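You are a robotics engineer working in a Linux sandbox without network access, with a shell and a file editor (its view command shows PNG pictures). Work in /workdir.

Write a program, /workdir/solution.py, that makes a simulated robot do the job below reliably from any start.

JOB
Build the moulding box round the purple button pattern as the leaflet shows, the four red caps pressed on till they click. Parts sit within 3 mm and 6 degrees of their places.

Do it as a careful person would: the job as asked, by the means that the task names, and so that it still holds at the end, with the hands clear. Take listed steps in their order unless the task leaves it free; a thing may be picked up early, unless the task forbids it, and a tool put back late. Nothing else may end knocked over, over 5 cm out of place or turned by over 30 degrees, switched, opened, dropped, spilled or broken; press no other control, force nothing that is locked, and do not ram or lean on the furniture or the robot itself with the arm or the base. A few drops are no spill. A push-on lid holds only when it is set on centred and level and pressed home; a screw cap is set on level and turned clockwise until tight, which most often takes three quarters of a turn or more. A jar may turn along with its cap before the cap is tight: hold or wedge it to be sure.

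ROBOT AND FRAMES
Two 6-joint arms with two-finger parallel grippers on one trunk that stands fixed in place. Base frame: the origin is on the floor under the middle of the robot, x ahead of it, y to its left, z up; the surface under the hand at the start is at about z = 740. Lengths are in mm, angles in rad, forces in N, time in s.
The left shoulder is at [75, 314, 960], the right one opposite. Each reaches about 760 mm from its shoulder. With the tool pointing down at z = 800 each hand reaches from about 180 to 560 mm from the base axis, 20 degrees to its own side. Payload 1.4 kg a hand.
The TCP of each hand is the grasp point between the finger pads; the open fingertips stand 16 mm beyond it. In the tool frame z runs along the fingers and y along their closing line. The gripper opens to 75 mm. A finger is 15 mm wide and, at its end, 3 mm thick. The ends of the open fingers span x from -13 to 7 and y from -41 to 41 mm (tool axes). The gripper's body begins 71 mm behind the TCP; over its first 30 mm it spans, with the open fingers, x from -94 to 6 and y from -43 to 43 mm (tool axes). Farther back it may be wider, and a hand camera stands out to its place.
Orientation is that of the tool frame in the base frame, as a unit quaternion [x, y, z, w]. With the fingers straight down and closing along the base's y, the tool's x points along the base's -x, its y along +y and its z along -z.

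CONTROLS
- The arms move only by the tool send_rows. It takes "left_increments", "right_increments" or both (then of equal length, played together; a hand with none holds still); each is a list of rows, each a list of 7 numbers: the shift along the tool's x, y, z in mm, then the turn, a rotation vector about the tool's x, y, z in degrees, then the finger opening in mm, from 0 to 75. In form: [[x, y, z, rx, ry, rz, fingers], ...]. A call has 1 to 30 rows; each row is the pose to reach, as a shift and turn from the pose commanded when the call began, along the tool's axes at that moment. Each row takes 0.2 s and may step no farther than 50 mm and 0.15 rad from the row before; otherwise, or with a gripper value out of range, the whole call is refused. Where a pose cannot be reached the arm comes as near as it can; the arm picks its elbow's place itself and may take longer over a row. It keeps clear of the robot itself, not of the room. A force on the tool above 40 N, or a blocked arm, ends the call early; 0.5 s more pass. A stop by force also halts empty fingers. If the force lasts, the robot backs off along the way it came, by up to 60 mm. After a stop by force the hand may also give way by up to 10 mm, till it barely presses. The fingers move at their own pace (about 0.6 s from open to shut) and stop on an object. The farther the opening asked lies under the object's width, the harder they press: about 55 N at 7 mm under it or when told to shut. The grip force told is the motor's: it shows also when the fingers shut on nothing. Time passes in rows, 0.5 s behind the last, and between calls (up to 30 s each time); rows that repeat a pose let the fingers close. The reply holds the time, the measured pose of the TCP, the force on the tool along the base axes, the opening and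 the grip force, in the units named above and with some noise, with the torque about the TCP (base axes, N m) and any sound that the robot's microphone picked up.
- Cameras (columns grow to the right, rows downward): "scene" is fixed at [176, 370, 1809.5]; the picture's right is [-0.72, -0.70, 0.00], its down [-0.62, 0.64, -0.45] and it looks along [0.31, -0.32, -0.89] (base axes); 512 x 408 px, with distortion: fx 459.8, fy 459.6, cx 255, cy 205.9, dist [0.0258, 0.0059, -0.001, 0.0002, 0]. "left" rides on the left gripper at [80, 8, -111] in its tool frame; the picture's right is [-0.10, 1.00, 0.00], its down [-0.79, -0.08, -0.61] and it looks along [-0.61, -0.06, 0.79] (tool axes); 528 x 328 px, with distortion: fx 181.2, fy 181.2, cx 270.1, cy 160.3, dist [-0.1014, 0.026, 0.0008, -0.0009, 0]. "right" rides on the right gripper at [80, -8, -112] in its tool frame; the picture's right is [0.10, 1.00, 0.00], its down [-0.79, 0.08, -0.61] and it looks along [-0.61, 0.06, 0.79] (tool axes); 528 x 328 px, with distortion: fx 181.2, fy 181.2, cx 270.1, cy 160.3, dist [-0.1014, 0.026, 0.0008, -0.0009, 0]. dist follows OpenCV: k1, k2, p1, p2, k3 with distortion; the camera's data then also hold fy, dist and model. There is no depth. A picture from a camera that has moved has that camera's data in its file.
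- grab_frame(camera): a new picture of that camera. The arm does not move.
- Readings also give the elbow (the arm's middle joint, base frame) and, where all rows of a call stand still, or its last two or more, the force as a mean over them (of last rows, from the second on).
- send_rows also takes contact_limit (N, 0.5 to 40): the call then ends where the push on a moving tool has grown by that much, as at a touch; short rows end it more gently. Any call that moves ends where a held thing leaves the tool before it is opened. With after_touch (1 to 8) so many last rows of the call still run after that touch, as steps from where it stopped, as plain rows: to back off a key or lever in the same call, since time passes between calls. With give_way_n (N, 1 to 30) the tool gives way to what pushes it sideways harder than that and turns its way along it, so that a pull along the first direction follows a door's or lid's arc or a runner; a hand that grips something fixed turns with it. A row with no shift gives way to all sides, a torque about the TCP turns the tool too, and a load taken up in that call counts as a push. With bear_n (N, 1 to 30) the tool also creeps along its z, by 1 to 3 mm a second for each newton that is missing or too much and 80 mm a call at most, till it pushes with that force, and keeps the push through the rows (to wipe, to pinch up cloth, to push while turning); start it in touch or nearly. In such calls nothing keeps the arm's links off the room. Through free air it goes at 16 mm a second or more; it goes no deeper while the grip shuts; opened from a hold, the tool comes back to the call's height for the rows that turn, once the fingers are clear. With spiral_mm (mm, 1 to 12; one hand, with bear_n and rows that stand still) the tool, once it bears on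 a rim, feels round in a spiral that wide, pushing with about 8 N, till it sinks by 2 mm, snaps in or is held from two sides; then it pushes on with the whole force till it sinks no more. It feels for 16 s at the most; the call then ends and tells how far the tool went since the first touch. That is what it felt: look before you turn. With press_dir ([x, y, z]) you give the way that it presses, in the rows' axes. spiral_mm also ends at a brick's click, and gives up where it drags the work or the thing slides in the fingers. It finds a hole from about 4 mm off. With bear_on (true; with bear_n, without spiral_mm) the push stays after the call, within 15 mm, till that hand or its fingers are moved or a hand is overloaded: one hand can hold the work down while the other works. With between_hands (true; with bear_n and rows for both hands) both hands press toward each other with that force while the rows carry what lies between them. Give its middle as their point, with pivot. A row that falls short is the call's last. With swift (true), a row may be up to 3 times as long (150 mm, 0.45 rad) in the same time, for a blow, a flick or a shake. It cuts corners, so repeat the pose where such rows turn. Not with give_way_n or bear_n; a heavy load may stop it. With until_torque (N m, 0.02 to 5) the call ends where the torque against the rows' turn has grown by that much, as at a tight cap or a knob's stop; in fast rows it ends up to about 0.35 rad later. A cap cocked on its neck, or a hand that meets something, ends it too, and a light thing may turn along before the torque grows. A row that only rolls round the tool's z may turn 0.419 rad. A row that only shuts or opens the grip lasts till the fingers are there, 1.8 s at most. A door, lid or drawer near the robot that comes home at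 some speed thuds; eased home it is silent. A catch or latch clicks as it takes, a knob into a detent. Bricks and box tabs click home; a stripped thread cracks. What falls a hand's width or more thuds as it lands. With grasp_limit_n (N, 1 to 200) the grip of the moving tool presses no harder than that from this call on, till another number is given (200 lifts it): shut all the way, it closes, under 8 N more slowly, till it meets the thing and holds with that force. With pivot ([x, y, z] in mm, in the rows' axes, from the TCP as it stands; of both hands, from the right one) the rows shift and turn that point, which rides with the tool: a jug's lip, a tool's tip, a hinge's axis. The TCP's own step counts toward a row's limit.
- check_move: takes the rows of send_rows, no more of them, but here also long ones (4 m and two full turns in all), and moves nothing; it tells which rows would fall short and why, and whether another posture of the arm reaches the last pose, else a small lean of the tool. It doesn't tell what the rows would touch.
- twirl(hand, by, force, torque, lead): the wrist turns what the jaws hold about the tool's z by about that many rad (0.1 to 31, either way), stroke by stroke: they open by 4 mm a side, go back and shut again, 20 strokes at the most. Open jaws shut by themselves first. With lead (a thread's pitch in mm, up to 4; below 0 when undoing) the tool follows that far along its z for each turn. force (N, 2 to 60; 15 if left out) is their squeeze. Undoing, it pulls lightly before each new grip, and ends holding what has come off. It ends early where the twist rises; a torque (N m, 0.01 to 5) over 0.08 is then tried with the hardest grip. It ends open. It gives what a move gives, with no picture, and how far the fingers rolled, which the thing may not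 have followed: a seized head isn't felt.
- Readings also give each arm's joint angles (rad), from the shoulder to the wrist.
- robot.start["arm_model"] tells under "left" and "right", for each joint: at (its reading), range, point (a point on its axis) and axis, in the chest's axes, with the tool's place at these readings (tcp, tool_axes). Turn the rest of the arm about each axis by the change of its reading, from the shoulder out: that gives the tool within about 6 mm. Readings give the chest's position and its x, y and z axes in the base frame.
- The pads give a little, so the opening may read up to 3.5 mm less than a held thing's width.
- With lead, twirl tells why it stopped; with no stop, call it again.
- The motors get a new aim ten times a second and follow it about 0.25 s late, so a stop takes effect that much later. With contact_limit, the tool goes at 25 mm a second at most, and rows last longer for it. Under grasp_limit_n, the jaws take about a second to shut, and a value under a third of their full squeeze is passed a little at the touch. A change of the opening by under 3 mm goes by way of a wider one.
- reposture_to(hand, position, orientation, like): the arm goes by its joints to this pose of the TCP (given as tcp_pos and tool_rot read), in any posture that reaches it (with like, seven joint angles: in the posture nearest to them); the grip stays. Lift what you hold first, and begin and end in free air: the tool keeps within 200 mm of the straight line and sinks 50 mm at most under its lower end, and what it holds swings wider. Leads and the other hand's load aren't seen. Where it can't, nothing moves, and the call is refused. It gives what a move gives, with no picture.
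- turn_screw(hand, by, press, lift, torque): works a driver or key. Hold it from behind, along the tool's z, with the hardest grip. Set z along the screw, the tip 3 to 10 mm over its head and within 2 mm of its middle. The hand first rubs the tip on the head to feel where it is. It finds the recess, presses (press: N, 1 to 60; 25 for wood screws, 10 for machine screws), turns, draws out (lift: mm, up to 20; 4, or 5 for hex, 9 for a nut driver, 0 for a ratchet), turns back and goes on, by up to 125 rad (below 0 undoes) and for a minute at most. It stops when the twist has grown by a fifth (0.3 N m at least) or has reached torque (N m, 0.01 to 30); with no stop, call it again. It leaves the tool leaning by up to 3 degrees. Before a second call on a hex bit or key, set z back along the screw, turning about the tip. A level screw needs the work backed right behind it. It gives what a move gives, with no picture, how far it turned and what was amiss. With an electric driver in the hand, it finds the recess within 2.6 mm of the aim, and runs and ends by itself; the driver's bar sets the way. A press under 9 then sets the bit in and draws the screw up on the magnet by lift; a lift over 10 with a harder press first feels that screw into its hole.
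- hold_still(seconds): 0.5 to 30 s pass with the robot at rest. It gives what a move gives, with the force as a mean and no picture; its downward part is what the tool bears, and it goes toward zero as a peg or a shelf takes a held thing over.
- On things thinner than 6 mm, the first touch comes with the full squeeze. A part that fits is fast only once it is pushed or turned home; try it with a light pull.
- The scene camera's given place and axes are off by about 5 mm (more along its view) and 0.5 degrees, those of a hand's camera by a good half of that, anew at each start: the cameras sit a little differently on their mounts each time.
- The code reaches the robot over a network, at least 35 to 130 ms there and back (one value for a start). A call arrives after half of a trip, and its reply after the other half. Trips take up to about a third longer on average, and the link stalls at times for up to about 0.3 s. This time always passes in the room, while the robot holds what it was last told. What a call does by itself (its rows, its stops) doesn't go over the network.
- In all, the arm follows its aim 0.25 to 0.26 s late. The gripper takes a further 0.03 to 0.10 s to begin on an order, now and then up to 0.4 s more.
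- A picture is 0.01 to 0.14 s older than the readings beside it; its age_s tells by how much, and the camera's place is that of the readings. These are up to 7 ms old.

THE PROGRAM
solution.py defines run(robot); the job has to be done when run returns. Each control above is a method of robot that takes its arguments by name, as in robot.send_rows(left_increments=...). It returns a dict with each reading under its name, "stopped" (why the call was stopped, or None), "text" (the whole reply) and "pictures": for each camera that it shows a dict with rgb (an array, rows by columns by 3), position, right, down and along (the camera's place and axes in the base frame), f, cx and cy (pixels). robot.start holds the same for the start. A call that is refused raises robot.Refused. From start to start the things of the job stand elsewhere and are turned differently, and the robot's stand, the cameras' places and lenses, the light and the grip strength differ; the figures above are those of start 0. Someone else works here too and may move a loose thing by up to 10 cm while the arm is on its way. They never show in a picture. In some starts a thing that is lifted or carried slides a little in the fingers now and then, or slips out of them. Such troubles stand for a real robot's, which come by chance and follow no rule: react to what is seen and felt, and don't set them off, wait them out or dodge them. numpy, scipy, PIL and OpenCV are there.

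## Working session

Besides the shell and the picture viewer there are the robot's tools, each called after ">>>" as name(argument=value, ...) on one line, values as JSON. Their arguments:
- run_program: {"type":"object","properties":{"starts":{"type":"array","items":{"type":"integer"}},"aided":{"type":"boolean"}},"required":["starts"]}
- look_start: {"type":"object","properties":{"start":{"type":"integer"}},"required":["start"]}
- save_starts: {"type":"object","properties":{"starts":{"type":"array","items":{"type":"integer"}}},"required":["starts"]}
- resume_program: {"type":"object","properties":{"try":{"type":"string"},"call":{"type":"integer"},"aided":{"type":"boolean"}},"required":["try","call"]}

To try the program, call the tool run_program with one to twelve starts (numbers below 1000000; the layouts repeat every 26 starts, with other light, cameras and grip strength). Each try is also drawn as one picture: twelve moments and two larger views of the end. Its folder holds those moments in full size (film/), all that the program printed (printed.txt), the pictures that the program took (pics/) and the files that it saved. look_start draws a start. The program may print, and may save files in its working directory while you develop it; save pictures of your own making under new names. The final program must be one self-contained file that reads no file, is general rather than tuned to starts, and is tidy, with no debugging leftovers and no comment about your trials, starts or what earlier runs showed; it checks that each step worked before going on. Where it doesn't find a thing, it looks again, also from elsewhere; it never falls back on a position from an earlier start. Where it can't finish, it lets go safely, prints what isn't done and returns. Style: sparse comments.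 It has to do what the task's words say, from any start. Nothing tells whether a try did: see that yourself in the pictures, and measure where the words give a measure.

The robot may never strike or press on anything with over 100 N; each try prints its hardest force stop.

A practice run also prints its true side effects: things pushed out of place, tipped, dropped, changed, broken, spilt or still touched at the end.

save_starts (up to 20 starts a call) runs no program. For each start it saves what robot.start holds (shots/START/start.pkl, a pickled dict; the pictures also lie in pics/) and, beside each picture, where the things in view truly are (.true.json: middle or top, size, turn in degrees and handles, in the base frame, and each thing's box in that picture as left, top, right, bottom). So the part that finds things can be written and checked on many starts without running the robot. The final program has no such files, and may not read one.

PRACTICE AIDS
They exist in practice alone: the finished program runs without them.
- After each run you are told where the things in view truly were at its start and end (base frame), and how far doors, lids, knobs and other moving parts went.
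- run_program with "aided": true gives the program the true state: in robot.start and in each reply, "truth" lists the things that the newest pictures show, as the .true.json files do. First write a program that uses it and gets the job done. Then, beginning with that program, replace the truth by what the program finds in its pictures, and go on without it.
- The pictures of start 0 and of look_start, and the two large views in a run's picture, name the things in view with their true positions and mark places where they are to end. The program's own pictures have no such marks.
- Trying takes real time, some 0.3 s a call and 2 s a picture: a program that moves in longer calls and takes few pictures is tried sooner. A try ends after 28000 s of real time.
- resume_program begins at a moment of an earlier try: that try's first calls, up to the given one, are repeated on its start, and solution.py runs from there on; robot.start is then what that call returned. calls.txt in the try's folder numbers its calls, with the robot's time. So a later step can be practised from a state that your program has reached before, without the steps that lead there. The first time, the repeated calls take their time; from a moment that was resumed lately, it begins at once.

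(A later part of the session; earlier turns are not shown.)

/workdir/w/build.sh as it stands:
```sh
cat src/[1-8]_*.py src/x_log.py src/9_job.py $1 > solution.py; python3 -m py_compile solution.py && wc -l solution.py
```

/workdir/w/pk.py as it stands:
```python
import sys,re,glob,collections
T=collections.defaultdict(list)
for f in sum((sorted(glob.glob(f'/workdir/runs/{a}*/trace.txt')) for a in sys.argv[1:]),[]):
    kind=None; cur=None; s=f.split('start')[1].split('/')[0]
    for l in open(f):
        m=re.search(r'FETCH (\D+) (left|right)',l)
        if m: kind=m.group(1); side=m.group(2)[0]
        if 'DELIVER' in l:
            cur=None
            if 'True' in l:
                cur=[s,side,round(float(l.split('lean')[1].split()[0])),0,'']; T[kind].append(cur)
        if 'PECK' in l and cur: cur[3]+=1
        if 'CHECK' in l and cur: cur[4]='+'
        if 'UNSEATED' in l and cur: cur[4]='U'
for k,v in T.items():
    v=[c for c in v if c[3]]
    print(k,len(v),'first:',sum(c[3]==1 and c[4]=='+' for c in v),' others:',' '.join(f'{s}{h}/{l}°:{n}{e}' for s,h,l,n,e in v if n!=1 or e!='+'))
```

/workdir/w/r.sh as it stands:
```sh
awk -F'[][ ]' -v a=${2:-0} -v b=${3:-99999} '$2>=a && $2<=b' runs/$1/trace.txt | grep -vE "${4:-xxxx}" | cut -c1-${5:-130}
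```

```bash
cd /workdir && export OMP_NUM_THREADS=1; sh w/r.sh 040_start186 427 495 "xxx" 150 | grep -v look | head -120; cat w/v3.py | head -30
```

```text
[427 622s] gauge 0.83 0.96 75 [-0.16 -0.42  0.04 -0.24 -0.07 -1.53]
[429 624s] gauge 0.77 0.71 70 [-0.16 -0.12 -0.08  0.42 -0.15 -0.1 ]
[429 624s]   wide 0.96 0.98 77 [-4.26 -0.41  1.59 -0.28 -9.19 -1.21]
[429 624s]   refutes 25 0.92 11 0.18
[429 624s] SLID [-4.26 -0.41  1.59 -0.28 -9.19 -1.21]
[429 624s] ALIGN [-0.72 -3.28 -2.59 -0.43  8.23 -0.56]
[429 624s] settle [-0.72 -3.28 -2.59 -0.43  8.19 -0.55]
[430 626s] settle [ 0.84  1.7  -0.23  2.    5.01 -0.27]
[431 628s] settle [-0.04  0.71  1.26  2.24  3.65 -0.16]
[432 630s] settle [ 0.42  1.22 -0.71  2.1   2.96 -0.05]
[433 632s] settle [-0.41  1.2   0.87  1.85  2.42 -0.08]
[434 633s] kick [ -1.81   4.42 -13.62  14.39  -3.11  -2.8 ] [ -1.47  15.71 -32.67  24.14  -6.52  -1.44]
[434 633s] settle [-0.14  1.42  1.51  1.81  1.96  0.06]
[435 634s] kick [ -0.78   1.81 -11.46  11.91   1.78  -1.74] [ -0.11  14.02 -26.14  13.63   2.96  -3.36]
[435 634s] settle [-1.23  1.6   1.91  1.62  1.99  0.09]
[436 635s] kick [-0.51  0.78 -9.02 12.78  0.09  0.53] [-0.05 -5.27 -9.59  9.31 -0.1  -0.32]
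[436 635s] settle [-0.8   1.14 -1.3   1.47  1.84  0.09]
[437 636s] kick [-0.52  2.18 -8.12 10.31 -0.08  0.79] [ -0.04  12.6  -27.38  21.7   -1.31  -0.31]
[437 636s] settle [-0.24  0.77 -3.58  1.23  1.54  0.11]
[438 636s] gauge 0.90 0.84 69 [ 0.14 -0.05  0.26 -0.03  0.01  0.01]
[438 636s]   wide 0.86 0.86 72 [-0.09  0.02  0.6  -0.13  2.76 -0.36]
[438 636s] ALIGN [ 0.65  0.01 -1.75  1.28  1.46  0.18]
[438 636s] settle [ 0.65  0.01 -1.75  1.27  1.45  0.18]
[439 638s] kick [ -0.1   10.61 -15.42   8.4    2.19   1.87] [ 0.73  4.68 -5.    4.06  1.46  2.67]
[439 638s] settle [ 0.69 -0.14 -0.31  1.25  1.43  0.07]
[440 639s] kick [ -0.19   8.54 -15.83   7.9    1.23   0.03] [  0.08   7.6  -27.92   9.68   0.26  -0.8 ]
[440 639s] settle [-0.89  1.29 -4.83  1.35  1.57  0.09]
[441 641s] kick [-0.2  10.56 -4.69 11.77  1.02  0.57] [ 0.92 13.99 -7.08  5.84  0.71  0.52]
[441 641s] settle [-0.66  1.06  1.75  1.27  1.51  0.07]
[442 642s] kick [-0.3   1.53 -6.31 12.2   0.6   0.23] [  0.04  10.1  -19.07  14.45  -1.1   -0.15]
[442 642s] settle [-0.24  0.86  2.59  1.14  1.32  0.09]
[443 643s] kick [-0.43  0.32 -3.5   9.82  0.97  0.39] [-0.85  1.9  -9.48  7.36 -1.38 -0.21]
[443 643s] settle [0.03 0.76 1.15 1.08 1.2  0.12]
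[444 644s] kick [-0.42  2.44 -3.16  7.97  1.57  0.56] [ -0.46   1.23 -18.06  15.36   0.16   0.25]
[444 644s] settle [ 0.61  0.13 -3.    0.88  0.99  0.1 ]
[445 646s] kick [-0.48  8.78 -1.3   3.02  1.1   0.43] [  0.54  17.05 -20.03   9.93  -0.5    0.28]
[445 646s] settle [0.21 0.67 1.18 0.9  0.99 0.1 ]
[446 647s] kick [ 0.    0.   -0.73  3.38  2.92 -0.13] [  0.63  -6.93  33.44 -27.23   0.37  -1.45]
[446 647s] settle [-0.58  1.39  8.99  1.15  1.31  0.15]
[447 647s] gauge 0.93 0.92 61 [-0.06 -0.09  0.02  0.02  0.05  0.06]
[447 647s] ALIGN [-0.32  1.84  7.65  1.16  1.34  0.14]
[447 647s] settle [-0.32  1.84  7.65  1.15  1.34  0.14]
[448 648s] kick [ -1.47  -8.22 -10.89  12.72   0.92   0.07] [ -0.7  -12.18 -29.61  26.69   1.74   0.07]
[448 648s] settle [ 0.62  0.52 -7.57  0.75  1.    0.09]
[449 650s] kick [-1.53 14.11 -1.92  0.91 -0.73  0.12] [-0.67 19.2  -9.01  2.78 -3.64 -0.29]
[449 650s] settle [ 0.46  1.33 -1.3   0.9   0.98  0.17]
[450 651s] kick [-2.21  0.    0.    1.07 -0.37  0.75] [ -0.74  -1.69 -20.98  15.79  -2.23  -0.45]
[450 651s] settle [ 0.93  1.04 -7.29  0.8   0.74  0.21]
[451 652s] kick [ 0.   12.49  0.   -0.45  6.58 -0.04] [  0.41   8.12  13.13 -10.7   -0.3    0.36]
[451 652s] settle [0.79 1.33 0.48 0.93 0.83 0.21]
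[452 653s] kick [ 0.    0.    0.    0.11  7.09 -0.26] [ 0.84  8.95  0.37 -9.55  3.79 -0.21]
[452 653s] settle [-1.06  2.45  4.88  1.12  1.23  0.16]
[453 654s] kick [ 0.    0.   -9.02 10.22  4.9  -0.16] [ 1.18  1.69 -5.15  2.25  2.14  0.21]
[453 654s] settle [-1.37  2.46  4.3   1.09  1.29  0.12]
[454 656s] kick [ 0.    0.   -8.36 10.36  3.89 -0.38] [  0.99  -6.88 -16.6   14.57   8.09  -0.54]
[454 656s] settle [-1.65  0.46 -2.12  0.59  1.35 -0.1 ]
[455 657s] kick [ 0.    0.    0.    3.52 -3.85  0.07] [ -0.41   2.31  24.51 -17.32  -9.7    0.06]
[455 657s] settle [-0.96  2.02  5.59  1.02  1.25  0.13]
[456 657s] gauge 0.89 0.90 61 [-0.08 -0.08  0.01  0.01  0.05  0.04]
[456 657s] ALIGN [-0.19  1.66  6.91  1.1   1.25  0.18]
[456 657s] settle [-0.19  1.66  6.91  1.09  1.24  0.18]
[457 658s] kick [-1.25 -7.57 -9.21 10.62  1.54  0.87] [ -0.36 -23.23 -35.44  36.35   4.56   0.74]
[457 658s] settle [  1.57  -0.97 -15.2    0.42   0.73   0.04]
[458 660s] settle [-2.17  2.45  6.11  1.    1.53  0.27]
[459 661s] kick [  0.     0.   -11.79  14.01   2.14   4.28] [ -0.52   0.44 -29.58  18.41   8.35   5.04]
[459 661s] settle [-3.24  1.27 -2.85  0.74  1.68 -0.13]
[460 662s] kick [ 0.    0.    0.    7.37 -6.09  0.9 ] [  0.46  -4.76   6.87   6.65 -11.39  -0.17]
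[460 662s] settle [-0.3   1.27 -0.13  0.79  1.06  0.16]
[461 663s] kick [0.   0.   0.   2.04 3.51 0.83] [  0.49  -0.93 -40.47  16.93   0.69   0.42]
[461 663s] settle [ -1.68   2.42 -12.97   0.87   1.19   0.12]
[462 664s] kick [ 0.    0.   18.26 -4.52  2.86  0.37] [ -0.    -1.36  39.45 -18.71   0.49  -0.14]
[462 664s] settle [-0.57  1.36 -1.46  0.8   1.12  0.13]
[463 666s] kick [0.   0.   0.   1.31 2.89 0.61] [  0.28   2.48  27.2  -16.91   1.41   0.4 ]
[463 666s] settle [-0.74  1.34  6.89  0.88  1.26  0.1 ]
[464 667s] kick [-1.23 -5.35 -3.6   2.62 -1.27  1.08] [ -0.41 -24.03  17.8   15.23  -2.27   1.24]
[464 667s] settle [ 3.73 -2.45  1.31  0.25  0.44  0.08]
[464 667s] DELIVER False [-30. 245.   0.] tilt 0.00 lean 38.03 depth 11.80
[468 678s] gauge 0.97 0.91 80 [-0.05 -0.27  0.41  0.04 -0.11  0.04]
[470 680s] gauge 0.95 0.86 82 [-0.05 -0.07  0.2   0.04 -0.24  0.01]
[470 680s] ALIGN [ 3.5   1.28  2.1   0.02 -0.78  0.32]
[470 680s] settle [ 3.5   1.28  2.1   0.02 -0.78  0.32]
[471 681s] kick [  0.     0.     0.   -13.25   5.73   6.76] [ 1.76 -3.52  0.63  0.58  4.8  10.92]
[471 681s] settle [ 4.24  0.76  2.07 -0.15 -1.12 -0.08]
[472 682s] kick [  0.     0.     0.   -14.39   3.04  -2.08] [ 1.28 -0.24 -0.08  0.4   3.91 -1.83]
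[472 682s] settle [ 4.13  0.11  2.34 -0.36 -1.05 -0.02]
[473 684s] kick [  0.     0.     0.   -14.68  -0.08  -0.58] [ 0.93  0.32  0.05 -0.39 -0.07  1.58]
[473 684s] settle [ 4.14  0.18  2.38 -0.35 -1.08 -0.06]
[473 684s] DELIVER False [-30. 200.   0.] tilt 0.00 lean 38.01 depth 11.80
[476 686s] gauge 0.96 0.99 83 [ 0.01 -0.23  0.26  0.11 -0.05  0.03]
[478 688s] gauge 1.00 1.00 81 [-0.04 -0.27  0.4   0.05 -0.11 -0.  ]
[478 688s] ALIGN [ 3.3   1.99 -0.69 -0.16 -0.73  0.24]
[478 688s] settle [ 3.3   1.99 -0.69 -0.16 -0.73  0.24]
[479 689s] kick [  0.     0.     0.   -10.61  10.91   3.96] [  2.61  -2.78   0.91 -17.42  16.54   4.21]
[479 689s] settle [-1.74 -0.44  0.13 -0.9   0.28  0.01]
[480 690s] kick [ 0.    0.    0.    3.47 -1.82  0.66] [ 0.75 -0.39 -0.55  6.43  0.31 -0.06]
[480 690s] settle [-0.49 -0.54  0.07 -0.94  0.02  0.02]
[481 691s] kick [ 0.    0.    0.    0.62 -1.85  0.82] [ 0.73 -0.08 -0.01 -0.17  0.4   1.58]
[481 691s] settle [-0.45 -0.56  0.1  -0.96 -0.02 -0.04]
[482 692s] kick [ 0.    0.    0.    0.69 -1.95 -0.61] [-0.16 -0.02  0.03  0.03  0.04 -0.05]
[482 692s] settle [-0.44 -0.58  0.1  -0.96 -0.02 -0.04]
[483 693s] kick [ 0.    0.    0.    0.66 -2.01 -0.6 ] [ 0.16  0.02 -0.03 -0.03 -0.04  0.05]
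[483 693s] settle [-0.45 -0.57  0.1  -0.96 -0.02 -0.04]
[484 694s] kick [ 0.    0.    0.    0.69 -1.95 -0.61] [ 0.03 -0.51  0.51 -0.19  0.14  0.01]
[484 694s] settle [-0.37 -0.59  0.16 -0.97 -0.02 -0.05]
[485 695s] kick [ 0.    0.    0.    0.5  -2.03 -0.61] [ 0.34 -0.22  0.08  0.16 -0.11  0.11]
[485 695s] settle [-0.3  -0.56  0.15 -0.96 -0.04 -0.05]
[486 696s] kick [ 0.    0.    0.    0.38 -1.91 -0.68] [ 0.13  0.71 -0.08 -0.47 -2.42  0.45]
[486 696s] settle [-0.3  -0.21  0.08 -0.87 -0.05 -0.06]
[487 696s] gauge 0.96 0.92 79 [-0.06 -0.18  0.32  0.02 -0.2  -0.  ]
[487 696s] ALIGN [-0.93 -0.8   0.57 -0.87  0.14 -0.06]
[487 696s] settle [-0.93 -0.8   0.57 -0.86  0.14 -0.06]
[488 697s] kick [ 0.    0.    0.    2.68 -4.27 -0.79] [-0.56 -0.87  0.78  4.44 -5.36  0.58]
[488 697s] settle [ 0.69 -0.07  0.37 -0.64 -0.2  -0.07]
[489 699s] kick [ 0.    0.    0.   -2.3  -0.22 -1.47] [-0.66 -0.15 -0.17 -2.02 -0.05 -1.79]
[489 699s] settle [ 0.15 -0.08  0.28 -0.64 -0.06 -0.02]
[490 699s] gauge 0.96 0.90 79 [-0.05 -0.21  0.36  0.01 -0.19 -0.01]
[490 699s] ALIGN [-0.33 -0.1   0.19 -0.63 -0.02 -0.03]
[491 700s] PECK 0 0 0 read [ 1.75 -0.53  3.76]
[494 704s] gauge 0.97 0.95 76 [-0.06 -0.15  0.31  0.02 -0.16 -0.02]
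[494 704s] FEEL [ 2.42 -4.9   3.78 -0.75 -0.45 -0.13] read [ 2.72 -4.33  4.35]
"""v3.py scale half cols run:call[:p|o|b] ..."""
exec(open('/workdir/w/dev.py').read())
s,half,cols=map(int,sys.argv[1:4]); ims=[]; R={}
for a in sys.argv[4:]:
    name,n,*m=a.split(':'); m=m[0] if m else 'b'
    if name not in R: R={name:Run(name)}
    for o in ([False] if 'p' in m else [True] if 'o' in m else [False,True]): ims.append(R[name].view(int(n),s,half,None,o,'h' in m))
mont(ims,'/workdir/w/a.png',cols)
```

```bash
cd /workdir && export OMP_NUM_THREADS=1; python3 w/v3.py 2 170 2 040_start186:429:b 040_start186:494:b; echo done
```

```text
done
```

View /workdir/w/a.png

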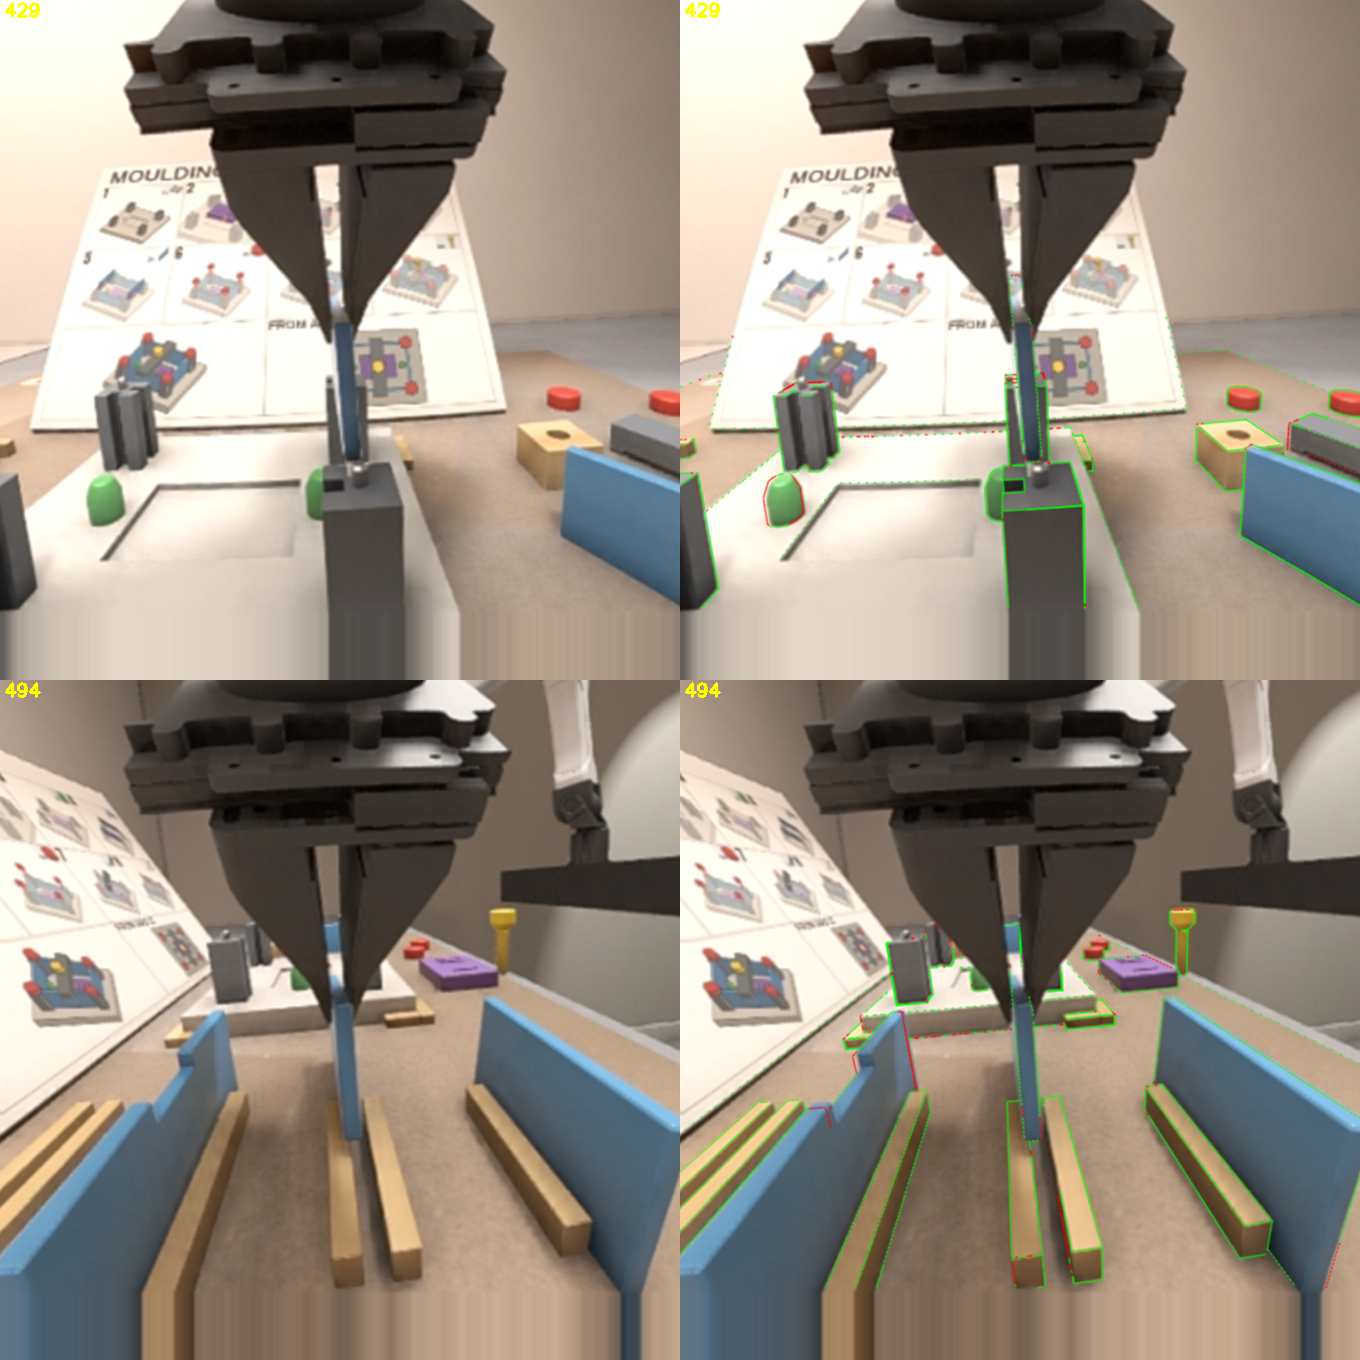

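```bash
cd /workdir && cat > w/sl.py <<'E'
import glob,re,itertools
for f in sorted(glob.glob('/workdir/runs/0[34]*/trace.txt')):
    t=open(f).read()
    if 'TOSS' in t: continue
    L=t.splitlines(); name=None; ev=[]
    def flush(n):
        if any(e in 'SX' for e in ev): print(f.split('/')[-2],name,n0,n-n0,' '.join(k+(str(c) if (c:=len(list(g)))>1 else '') for k,g in itertools.groupby(ev))[:100], sl)
    for l in L:
        m=re.match(r'\[(\d+) ',l)
        if not m: continue
        n=int(m.group(1))
        if '=====' in l:
            if name: flush(n)
            name=l.split('===== ')[1]; n0=n; ev=[]; sl=''
        for k,v in (('SLID','S'),('FETCH','F'),('DELIVER True','D'),('DELIVER False','d'),('HANDOVER','H'),('DROPPED','X'),('UNSEATED','U'),('PECK','p')):
            if k in l:
                ev.append(v)
                if v=='S' and not sl: sl=re.sub(r'\.\d*','',l.split('SLID')[1])
    flush(n)
E
python3 w/sl.py; ls -d runs/03[2-9]_* | wc -l; grep -L TOSS runs/03*/trace.txt | wc -l
```

```text
034_start164 pattern 35 87 F2 D p2 S p  [ 0 -0 -4  4  0  0]
034_start166 notched wall 188 59 F2 D p S  [-0 -2  1  -4  3  0]
034_start166 bridge 465 201 F D p2 S p5 d F D p  [-2 -0  2 -0  1  0]
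035_start172 pattern 37 68 F2 D X F2 D p 
037_start179 bridge 486 67 F2 X F D p 
037_start191 bridge 456 35 F S D p  [ 8 -8 -0   0 -1 -1]
038_start205 short wall 278 39 F D S p  [ 0  0  0 -0  0  0 ]
039_start194 bridge 444 54 F D2 S p  [ 3 -0 -2  6  2  1]
71
55
```

```bash
cd /workdir && sh w/build.sh
```

```text
2587 solution.py
```

>>> run_program(starts=[262,263,264,265,268,269,270,273,274,275], aided=true)

```text
start 262: the program ran to its end; ended at 754 s after 565 calls; force stops 0; side effects: none; picture: runs/041_start262/film.png
truly, at the start (base frame, mm): purple button pattern middle [334.0, -63.0, 758.0], turned 109.0 degrees; green locating cone middle [338.0, 158.0, 759.0], turned -73.0 degrees; notched mould wall middle [545.0, 275.0, 773.0], turned -90.0 degrees; short mould wall middle [425.0, 275.0, 773.0], turned -90.0 degrees; green locating cone middle [355.0, -166.0, 759.0], turned -38.0 degrees; notched mould wall middle [605.0, 275.0, 773.0], turned -90.0 degrees; short mould wall middle [485.0, 275.0, 773.0], turned -90.0 degrees; grey sprue bridge middle [574.0, -288.0, 757.0], turned 178.0 degrees; yellow sprue pin middle [392.0, -320.0, 784.0], turned 158.0 degrees; red post cap middle [486.0, -216.0, 756.0], turned -106.0 degrees; red post cap middle [330.0, -331.0, 756.0], turned 177.0 degrees; red post cap middle [380.0, -243.0, 756.0], turned -60.0 degrees; red post cap middle [465.0, -395.0, 747.0], turned 9.0 degrees; slotted mould base middle [515.0, 30.0, 786.0], turned -90.0 degrees; mould work board middle [580.0, 30.0, 757.0], turned -90.0 degrees
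truly, at the end (base frame, mm): purple button pattern middle [515.0, 30.0, 773.0], turned -90.0 degrees; notched mould wall middle [463.0, 30.0, 793.0], turned -90.0 degrees; short mould wall middle [516.0, -38.0, 793.0], turned 0.0 degrees; notched mould wall middle [567.0, 30.0, 793.0], turned -90.0 degrees; short mould wall middle [515.0, 99.0, 793.0], turned -180.0 degrees; grey sprue bridge middle [515.0, 31.0, 815.0], turned -90.0 degrees; yellow sprue pin middle [515.0, 31.0, 815.0], turned -172.0 degrees; red post cap middle [463.0, 98.0, 824.0], turned -13.0 degrees; red post cap middle [567.0, -37.0, 824.0], turned -122.0 degrees; red post cap middle [567.0, 99.0, 824.0], turned 4.0 degrees; red post cap middle [463.0, -38.0, 824.0], turned -157.0 degrees
The moulding box is built.
cpu 58 calls 565

start 263: the program ran to its end; ended at 824 s after 615 calls; force stops 0; side effects: none; picture: runs/041_start263/film.png
truly, at the start (base frame, mm): purple button pattern middle [328.0, -49.0, 758.0], turned -4.0 degrees; green locating cone middle [381.0, 55.0, 759.0], turned 152.0 degrees; notched mould wall middle [545.0, 175.0, 773.0], turned -90.0 degrees; short mould wall middle [425.0, 175.0, 773.0], turned -90.0 degrees; green locating cone middle [606.0, -194.0, 759.0], turned 150.0 degrees; notched mould wall middle [605.0, 175.0, 773.0], turned -90.0 degrees; short mould wall middle [485.0, 175.0, 773.0], turned -90.0 degrees; grey sprue bridge middle [383.0, -427.0, 759.0], turned -114.0 degrees; yellow sprue pin middle [556.0, -327.0, 784.0], turned 97.0 degrees; red post cap middle [472.0, -216.0, 756.0], turned 95.0 degrees; red post cap middle [387.0, -206.0, 756.0], turned -86.0 degrees; red post cap middle [486.0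, -285.0, 756.0], turned 104.0 degrees; red post cap middle [621.0, -320.0, 756.0], turned 98.0 degrees
truly, at the end (base frame, mm): purple button pattern middle [516.0, -70.0, 773.0], turned -90.0 degrees; green locating cone middle [515.0, -16.0, 779.0], turned -117.0 degrees; notched mould wall middle [567.0, -70.0, 793.0], turned -90.0 degrees; short mould wall middle [515.0, -138.0, 793.0], turned 180.0 degrees; green locating cone middle [515.0, -123.0, 779.0], turned 161.0 degrees; notched mould wall middle [464.0, -69.0, 793.0], turned -90.0 degrees; short mould wall middle [515.0, -1.0, 793.0], turned 0.0 degrees; grey sprue bridge middle [515.0, -70.0, 816.0], turned -91.0 degrees; yellow sprue pin middle [514.0, -70.0, 815.0], turned 119.0 degrees; red post cap middle [567.0, -2.0, 824.0], turned 85.0 degrees; red post cap middle [463.0, -2.0, 824.0], turned -109.0 degrees; red post cap middle [567.0, -138.0, 824.0], turned 122.0 degrees; red post cap middle [463.0, -138.0, 824.0], turned 165.0 degrees
The moulding box is built.
cpu 61 calls 615

start 264: the program ran to its end; ended at 835 s after 614 calls; force stops 0; side effects: none; picture: runs/041_start264/film.png
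truly, at the start (base frame, mm): purple button pattern middle [415.0, -20.0, 758.0], turned -90.0 degrees; green locating cone middle [691.0, 267.0, 759.0], turned -113.0 degrees; notched mould wall middle [595.0, 225.0, 773.0], turned -90.0 degrees; short mould wall middle [475.0, 225.0, 773.0], turned -90.0 degrees; green locating cone middle [423.0, -285.0, 759.0], turned -65.0 degrees; notched mould wall middle [655.0, 225.0, 773.0], turned -90.0 degrees; short mould wall middle [535.0, 225.0, 773.0], turned -90.0 degrees; grey sprue bridge middle [570.0, -308.0, 759.0], turned 111.0 degrees; yellow sprue pin middle [349.0, -53.0, 775.0], turned 153.0 degrees; red post cap middle [706.0, -289.0, 756.0], turned 170.0 degrees; red post cap middle [677.0, -369.0, 756.0], turned -56.0 degrees; red post cap middle [404.0, -198.0, 756.0], turned 138.0 degrees; red post cap middle [427.0, -143.0, 756.0], turned 140.0 degrees
truly, at the end (base frame, mm): purple button pattern middle [565.0, -19.0, 773.0], turned -90.0 degrees; notched mould wall middle [617.0, -19.0, 793.0], turned -90.0 degrees; short mould wall middle [565.0, -87.0, 793.0], turned 0.0 degrees; green locating cone middle [565.0, 35.0, 779.0], turned -84.0 degrees; notched mould wall middle [513.0, -19.0, 793.0], turned -90.0 degrees; short mould wall middle [565.0, 49.0, 793.0], turned 0.0 degrees; grey sprue bridge middle [565.0, -19.0, 815.0], turned 90.0 degrees; yellow sprue pin middle [564.0, -19.0, 815.0], turned -149.0 degrees; red post cap middle [513.0, -87.0, 824.0], turned 165.0 degrees; red post cap middle [513.0, 49.0, 824.0], turned -56.0 degrees; red post cap middle [617.0, 49.0, 824.0], turned 158.0 degrees; red post cap middle [617.0, -87.0, 824.0], turned 137.0 degrees
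The moulding box is built.
cpu 67 calls 614

start 265: the program ran to its end; ended at 791 s after 570 calls; force stops 0; side effects: none; picture: runs/041_start265/film.png
truly, at the start (base frame, mm): purple button pattern middle [412.0, 2.0, 758.0], turned -170.0 degrees; green locating cone middle [454.0, 306.0, 759.0], turned 57.0 degrees; notched mould wall middle [595.0, 225.0, 773.0], turned -90.0 degrees; short mould wall middle [475.0, 225.0, 773.0], turned -90.0 degrees; green locating cone middle [456.0, 102.0, 759.0], turned -162.0 degrees; notched mould wall middle [655.0, 225.0, 773.0], turned -90.0 degrees; short mould wall middle [535.0, 225.0, 773.0], turned -90.0 degrees; grey sprue bridge middle [629.0, -287.0, 759.0], turned 143.0 degrees; yellow sprue pin middle [662.0, -184.0, 784.0], turned 65.0 degrees; red post cap middle [557.0, -160.0, 756.0], turned -167.0 degrees; red post cap middle [498.0, -193.0, 756.0], turned 171.0 degrees; red post cap middle [403.0, -95.0, 756.0], turned 48.0 degrees; red post cap middle [388.0, -153.0, 756.0], turned -118.0 degrees
truly, at the end (base frame, mm): purple button pattern middle [565.0, -20.0, 773.0], turned -90.0 degrees; green locating cone middle [565.0, 34.0, 779.0], turned 43.0 degrees; notched mould wall middle [617.0, -19.0, 793.0], turned -90.0 degrees; short mould wall middle [565.0, -87.0, 793.0], turned 0.0 degrees; green locating cone middle [565.0, -73.0, 779.0], turned -78.0 degrees; notched mould wall middle [513.0, -19.0, 793.0], turned -90.0 degrees; short mould wall middle [565.0, 48.0, 793.0], turned 0.0 degrees; grey sprue bridge middle [565.0, -20.0, 816.0], turned 90.0 degrees; yellow sprue pin middle [565.0, -20.0, 815.0], turned 111.0 degrees; red post cap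 middle [617.0, -87.0, 824.0], turned 160.0 degrees; red post cap middle [513.0, -87.0, 824.0], turned 103.0 degrees; red post cap middle [513.0, 49.0, 824.0], turned 135.0 degrees; red post cap middle [617.0, 49.0, 824.0], turned -87.0 degrees
The moulding box is built.
cpu 58 calls 570

start 268: the program ran to its end; ended at 732 s after 548 calls; force stops 0; side effects: none; picture: runs/041_start268/film.png
truly, at the start (base frame, mm): purple button pattern middle [413.0, 187.0, 758.0], turned -105.0 degrees; green locating cone middle [406.0, 280.0, 759.0], turned -119.0 degrees; notched mould wall middle [595.0, 375.0, 773.0], turned -90.0 degrees; short mould wall middle [475.0, 375.0, 773.0], turned -90.0 degrees; green locating cone middle [520.0, -231.0, 759.0], turned -63.0 degrees; notched mould wall middle [655.0, 375.0, 773.0], turned -90.0 degrees; short mould wall middle [535.0, 375.0, 773.0], turned -90.0 degrees; grey sprue bridge middle [611.0, -205.0, 756.0], turned 165.0 degrees; yellow sprue pin middle [483.0, -153.0, 784.0], turned 63.0 degrees; red post cap middle [440.0, -34.0, 756.0], turned -153.0 degrees; red post cap middle [452.0, -100.0, 756.0], turned 94.0 degrees; red post cap middle [526.0, -102.0, 756.0], turned 149.0 degrees; red post cap middle [649.0, -16.0, 756.0], turned -99.0 degrees; slotted mould base middle [565.0, 130.0, 786.0], turned -90.0 degrees; mould work board middle [630.0, 130.0, 757.0], turned -90.0 degrees
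truly, at the end (base frame, mm): purple button pattern middle [565.0, 130.0, 773.0], turned -90.0 degrees; green locating cone middle [565.0, 183.0, 779.0], turned -109.0 degrees; notched mould wall middle [617.0, 130.0, 793.0], turned -90.0 degrees; short mould wall middle [566.0, 62.0, 793.0], turned -180.0 degrees; green locating cone middle [566.0, 76.0, 779.0], turned 48.0 degrees; notched mould wall middle [513.0, 130.0, 793.0], turned -90.0 degrees; short mould wall middle [565.0, 198.0, 793.0], turned -180.0 degrees; grey sprue bridge middle [566.0, 130.0, 816.0], turned 90.0 degrees; yellow sprue pin middle [565.0, 129.0, 815.0], turned 139.0 degrees; red post cap middle [617.0, 198.0, 824.0], turned -56.0 degrees; red post cap middle [617.0, 62.0, 824.0], turned 112.0 degrees; red post cap middle [513.0, 198.0, 824.0], turned 177.0 degrees; red post cap middle [513.0, 62.0, 824.0], turned -116.0 degrees
The moulding box is built.
cpu 55 calls 548

start 269: the program ran to its end; ended at 867 s after 630 calls; force stops 0; side effects: none; picture: runs/041_start269/film.png
truly, at the start (base frame, mm): purple button pattern middle [411.0, -294.0, 758.0], turned 154.0 degrees; green locating cone middle [580.0, 125.0, 759.0], turned 144.0 degrees; notched mould wall middle [595.0, 225.0, 773.0], turned -90.0 degrees; short mould wall middle [475.0, 225.0, 773.0], turned -90.0 degrees; green locating cone middle [462.0, -356.0, 759.0], turned 2.0 degrees; notched mould wall middle [655.0, 225.0, 773.0], turned -90.0 degrees; short mould wall middle [535.0, 225.0, 773.0], turned -90.0 degrees; grey sprue bridge middle [658.0, -357.0, 756.0], turned -175.0 degrees; yellow sprue pin middle [651.0, -191.0, 784.0], turned -64.0 degrees; red post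 cap middle [570.0, -252.0, 756.0], turned -55.0 degrees; red post cap middle [509.0, -382.0, 756.0], turned 144.0 degrees; red post cap middle [561.0, -201.0, 756.0], turned 161.0 degrees; red post cap middle [575.0, -353.0, 756.0], turned 169.0 degrees; slotted mould base middle [565.0, -20.0, 786.0], turned -90.0 degrees; mould work board middle [630.0, -20.0, 757.0], turned -90.0 degrees
truly, at the end (base frame, mm): purple button pattern middle [565.0, -19.0, 773.0], turned -90.0 degrees; green locating cone middle [566.0, 34.0, 779.0], turned 42.0 degrees; notched mould wall middle [617.0, -20.0, 793.0], turned -90.0 degrees; short mould wall middle [565.0, -87.0, 793.0], turned 0.0 degrees; notched mould wall middle [513.0, -20.0, 793.0], turned -90.0 degrees; short mould wall middle [566.0, 49.0, 793.0], turned 0.0 degrees; grey sprue bridge middle [565.0, -20.0, 815.0], turned -90.0 degrees; yellow sprue pin middle [566.0, -19.0, 815.0], turned -67.0 degrees; red post cap middle [513.0, -87.0, 824.0], turned -175.0 degrees; red post cap middle [617.0, -87.0, 824.0], turned 83.0 degrees; red post cap middle [617.0, 49.0, 824.0], turned -132.0 degrees; red post cap middle [513.0, 49.0, 824.0], turned 136.0 degrees
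The moulding box is built.
cpu 57 calls 630

start 270: the program ran to its end; ended at 770 s after 570 calls; force stops 0; side effects: none; picture: runs/041_start270/film.png
truly, at the start (base frame, mm): purple button pattern middle [336.0, 285.0, 758.0], turned -177.0 degrees; green locating cone middle [399.0, 84.0, 759.0], turned -99.0 degrees; notched mould wall middle [545.0, 375.0, 773.0], turned -90.0 degrees; short mould wall middle [425.0, 375.0, 773.0], turned -90.0 degrees; green locating cone middle [324.0, 207.0, 759.0], turned -88.0 degrees; notched mould wall middle [605.0, 375.0, 773.0], turned -90.0 degrees; short mould wall middle [485.0, 375.0, 773.0], turned -90.0 degrees; grey sprue bridge middle [629.0, -212.0, 759.0], turned 106.0 degrees; yellow sprue pin middle [362.0, -45.0, 784.0], turned -145.0 degrees; red post cap middle [306.0, 162.0, 752.0], turned -151.0 degrees; red post cap middle [308.0, 69.0, 753.0], turned -85.0 degrees; red post cap middle [498.0, -6.0, 756.0], turned -13.0 degrees; red post cap middle [466.0, -104.0, 756.0], turned -156.0 degrees; slotted mould base middle [515.0, 130.0, 786.0], turned -90.0 degrees; mould work board middle [580.0, 130.0, 757.0], turned -90.0 degrees
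truly, at the end (base frame, mm): purple button pattern middle [515.0, 130.0, 773.0], turned -90.0 degrees; green locating cone middle [515.0, 76.0, 779.0], turned -138.0 degrees; notched mould wall middle [567.0, 130.0, 793.0], turned 90.0 degrees; short mould wall middle [515.0, 198.0, 793.0], turned -180.0 degrees; green locating cone middle [515.0, 183.0, 779.0], turned -19.0 degrees; notched mould wall middle [463.0, 130.0, 793.0], turned -90.0 degrees; short mould wall middle [515.0, 62.0, 793.0], turned -180.0 degrees; grey sprue bridge middle [515.0, 130.0, 815.0], turned 90.0 degrees; yellow sprue pin middle [515.0, 129.0, 815.0], turned -139.0 degrees; red post cap middle [463.0, 62.0, 824.0], turned -48.0 degrees; red post cap middle [567.0, 198.0, 824.0], turned 71.0 degrees; red post cap middle [463.0, 198.0, 824.0], turned -136.0 degrees; red post cap middle [567.0, 62.0, 824.0], turned -101.0 degrees
The moulding box is built.
cpu 58 calls 570

start 273: the program ran to its end; ended at 795 s after 566 calls; force stops 0; side effects: none; picture: runs/041_start273/film.png
truly, at the start (base frame, mm): purple button pattern middle [365.0, 57.0, 758.0], turned -73.0 degrees; green locating cone middle [298.0, -78.0, 750.0], turned -178.0 degrees; notched mould wall middle [545.0, 175.0, 773.0], turned -90.0 degrees; short mould wall middle [425.0, 175.0, 773.0], turned -90.0 degrees; green locating cone middle [447.0, -213.0, 759.0], turned -102.0 degrees; notched mould wall middle [605.0, 175.0, 773.0], turned -90.0 degrees; short mould wall middle [485.0, 175.0, 773.0], turned -90.0 degrees; grey sprue bridge middle [621.0, -392.0, 759.0], turned 150.0 degrees; yellow sprue pin middle [537.0, -231.0, 784.0], turned -46.0 degrees; red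 post cap middle [319.0, -174.0, 756.0], turned -62.0 degrees; red post cap middle [477.0, -343.0, 756.0], turned -55.0 degrees; red post cap middle [481.0, -287.0, 756.0], turned 59.0 degrees; red post cap middle [364.0, -435.0, 756.0], turned 82.0 degrees
truly, at the end (base frame, mm): purple button pattern middle [515.0, -69.0, 773.0], turned -90.0 degrees; green locating cone middle [515.0, -122.0, 779.0], turned -43.0 degrees; notched mould wall middle [567.0, -69.0, 793.0], turned -90.0 degrees; short mould wall middle [515.0, -138.0, 793.0], turned 180.0 degrees; notched mould wall middle [463.0, -69.0, 793.0], turned -90.0 degrees; short mould wall middle [515.0, -1.0, 793.0], turned 0.0 degrees; grey sprue bridge middle [514.0, -69.0, 816.0], turned 90.0 degrees; yellow sprue pin middle [515.0, -69.0, 816.0], turned -173.0 degrees; red post cap middle [567.0, -1.0, 824.0], turned -146.0 degrees; red post cap middle [567.0, -137.0, 824.0], turned -123.0 degrees; red post cap middle [463.0, -1.0, 824.0], turned -120.0 degrees; red post cap middle [463.0, -137.0, 824.0], turned -148.0 degrees
The moulding box is built.
cpu 54 calls 566

start 274: the program ran to its end; ended at 819 s after 606 calls; force stops 0; side effects: none; picture: runs/041_start274/film.png
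truly, at the start (base frame, mm): purple button pattern middle [345.0, 46.0, 758.0], turned -148.0 degrees; green locating cone middle [406.0, 246.0, 759.0], turned -97.0 degrees; notched mould wall middle [545.0, 175.0, 773.0], turned -90.0 degrees; short mould wall middle [425.0, 175.0, 773.0], turned -90.0 degrees; green locating cone middle [400.0, -208.0, 759.0], turned -65.0 degrees; notched mould wall middle [605.0, 175.0, 773.0], turned -90.0 degrees; short mould wall middle [485.0, 175.0, 773.0], turned -90.0 degrees; grey sprue bridge middle [605.0, -387.0, 757.0], turned 178.0 degrees; yellow sprue pin middle [329.0, -390.0, 784.0], turned -58.0 degrees; red post cap middle [310.0, -152.0, 754.0], turned 153.0 degrees; red post cap middle [322.0, -308.0, 756.0], turned -13.0 degrees; red post cap middle [399.0, -247.0, 756.0], turned 95.0 degrees; red post cap middle [399.0, -446.0, 753.0], turned -138.0 degrees; slotted mould base middle [515.0, -70.0, 786.0], turned -90.0 degrees; mould work board middle [580.0, -70.0, 757.0], turned -90.0 degrees
truly, at the end (base frame, mm): purple button pattern middle [515.0, -70.0, 773.0], turned -90.0 degrees; green locating cone middle [515.0, -16.0, 779.0], turned 146.0 degrees; notched mould wall middle [567.0, -70.0, 793.0], turned -90.0 degrees; short mould wall middle [515.0, -137.0, 793.0], turned -180.0 degrees; notched mould wall middle [463.0, -70.0, 793.0], turned -90.0 degrees; short mould wall middle [515.0, -1.0, 793.0], turned 0.0 degrees; grey sprue bridge middle [515.0, -70.0, 815.0], turned -90.0 degrees; yellow sprue pin middle [515.0, -70.0, 816.0], turned -21.0 degrees; red post cap middle [567.0, -1.0, 824.0], turned -69.0 degrees; red post cap middle [463.0, -137.0, 824.0], turned 4.0 degrees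; red post cap middle [463.0, -1.0, 824.0], turned 72.0 degrees; red post cap middle [567.0, -137.0, 824.0], turned -73.0 degrees
The moulding box is built.
cpu 59 calls 606

start 275: the program ran to its end; ended at 757 s after 528 calls; force stops 0; side effects: none; picture: runs/041_start275/film.png
truly, at the start (base frame, mm): purple button pattern middle [286.0, 188.0, 758.0], turned -63.0 degrees; green locating cone middle [313.0, 39.0, 759.0], turned 147.0 degrees; notched mould wall middle [495.0, 275.0, 773.0], turned -90.0 degrees; short mould wall middle [375.0, 275.0, 773.0], turned -90.0 degrees; green locating cone middle [407.0, 165.0, 759.0], turned -157.0 degrees; notched mould wall middle [555.0, 275.0, 773.0], turned -90.0 degrees; short mould wall middle [435.0, 275.0, 773.0], turned -90.0 degrees; grey sprue bridge middle [295.0, -83.0, 759.0], turned 155.0 degrees; yellow sprue pin middle [520.0, -291.0, 784.0], turned -96.0 degrees; red post cap middle [413.0, -116.0, 756.0], turned -172.0 degrees; red post cap middle [468.0, -286.0, 756.0], turned 177.0 degrees; red post cap middle [441.0, -234.0, 756.0], turned 18.0 degrees; red post cap middle [481.0, -346.0, 753.0], turned -22.0 degrees; slotted mould base middle [465.0, 30.0, 786.0], turned -90.0 degrees; mould work board middle [530.0, 30.0, 757.0], turned -90.0 degrees; mould leaflet middle [694.0, 30.0, 882.0], turned -90.0 degrees
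truly, at the end (base frame, mm): purple button pattern middle [465.0, 30.0, 773.0], turned -90.0 degrees; green locating cone middle [465.0, 84.0, 779.0], turned -89.0 degrees; notched mould wall middle [517.0, 30.0, 793.0], turned 90.0 degrees; short mould wall middle [465.0, 99.0, 793.0], turned -180.0 degrees; green locating cone middle [465.0, -24.0, 779.0], turned 60.0 degrees; notched mould wall middle [413.0, 30.0, 793.0], turned 90.0 degrees; short mould wall middle [465.0, -38.0, 793.0], turned -180.0 degrees; grey sprue bridge middle [465.0, 30.0, 815.0], turned -90.0 degrees; yellow sprue pin middle [465.0, 30.0, 815.0], turned -101.0 degrees; red post cap middle [517.0, 98.0, 824.0], turned -116.0 degrees; red post cap middle [413.0, -38.0, 824.0], turned -16.0 degrees; red post cap middle [413.0, 98.0, 824.0], turned 156.0 degrees; red post cap middle [517.0, -38.0, 824.0], turned 81.0 degrees
The moulding box is built.
cpu 57 calls 528
```

```bash
cd /workdir && export OMP_NUM_THREADS=1; python3 w/pk.py 041; grep -E "DROPPED|UNSEATED|SLID|NO ROUTE|gone|HANDOVER|SHOVE|unfitted|TEXT" runs/041_*/trace.txt | grep -v "snap" | cut -c1-160; for d in runs/041_*; do echo -n "$(grep -c 'heard: snap' $d/trace.txt) "; done
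```

```text
pattern 10 first: 10  others: 
cone 20 first: 20  others: 
notched wall 20 first: 20  others: 
short wall 20 first: 16  others: 264l/30°:2+ 265l/30°:2+ 269l/30°:3+ 274r/42°:2+
cap 40 first: 39  others: 270l/13°:2+
bridge 10 first: 8  others: 263r/18°:5+ 274r/25°:5+
pin 10 first: 10  others: 
runs/041_start264/trace.txt:[109 179s] NO ROUTE [125.55 286.41   7.86]
runs/041_start264/trace.txt:[422 576s] gone cap [-137.85 -123.04    6.89]
runs/041_start269/trace.txt:[419 566s] TEXT stopped in row 5 (right hand): the arm was blocked; the commanded pose is now the measured one
runs/041_start269/trace.txt:[540 740s] SLID [ 6.41 -6.06  0.64  0.17 -0.69  0.74]
4 4 4 4 4 4 4 4 4 4 
```

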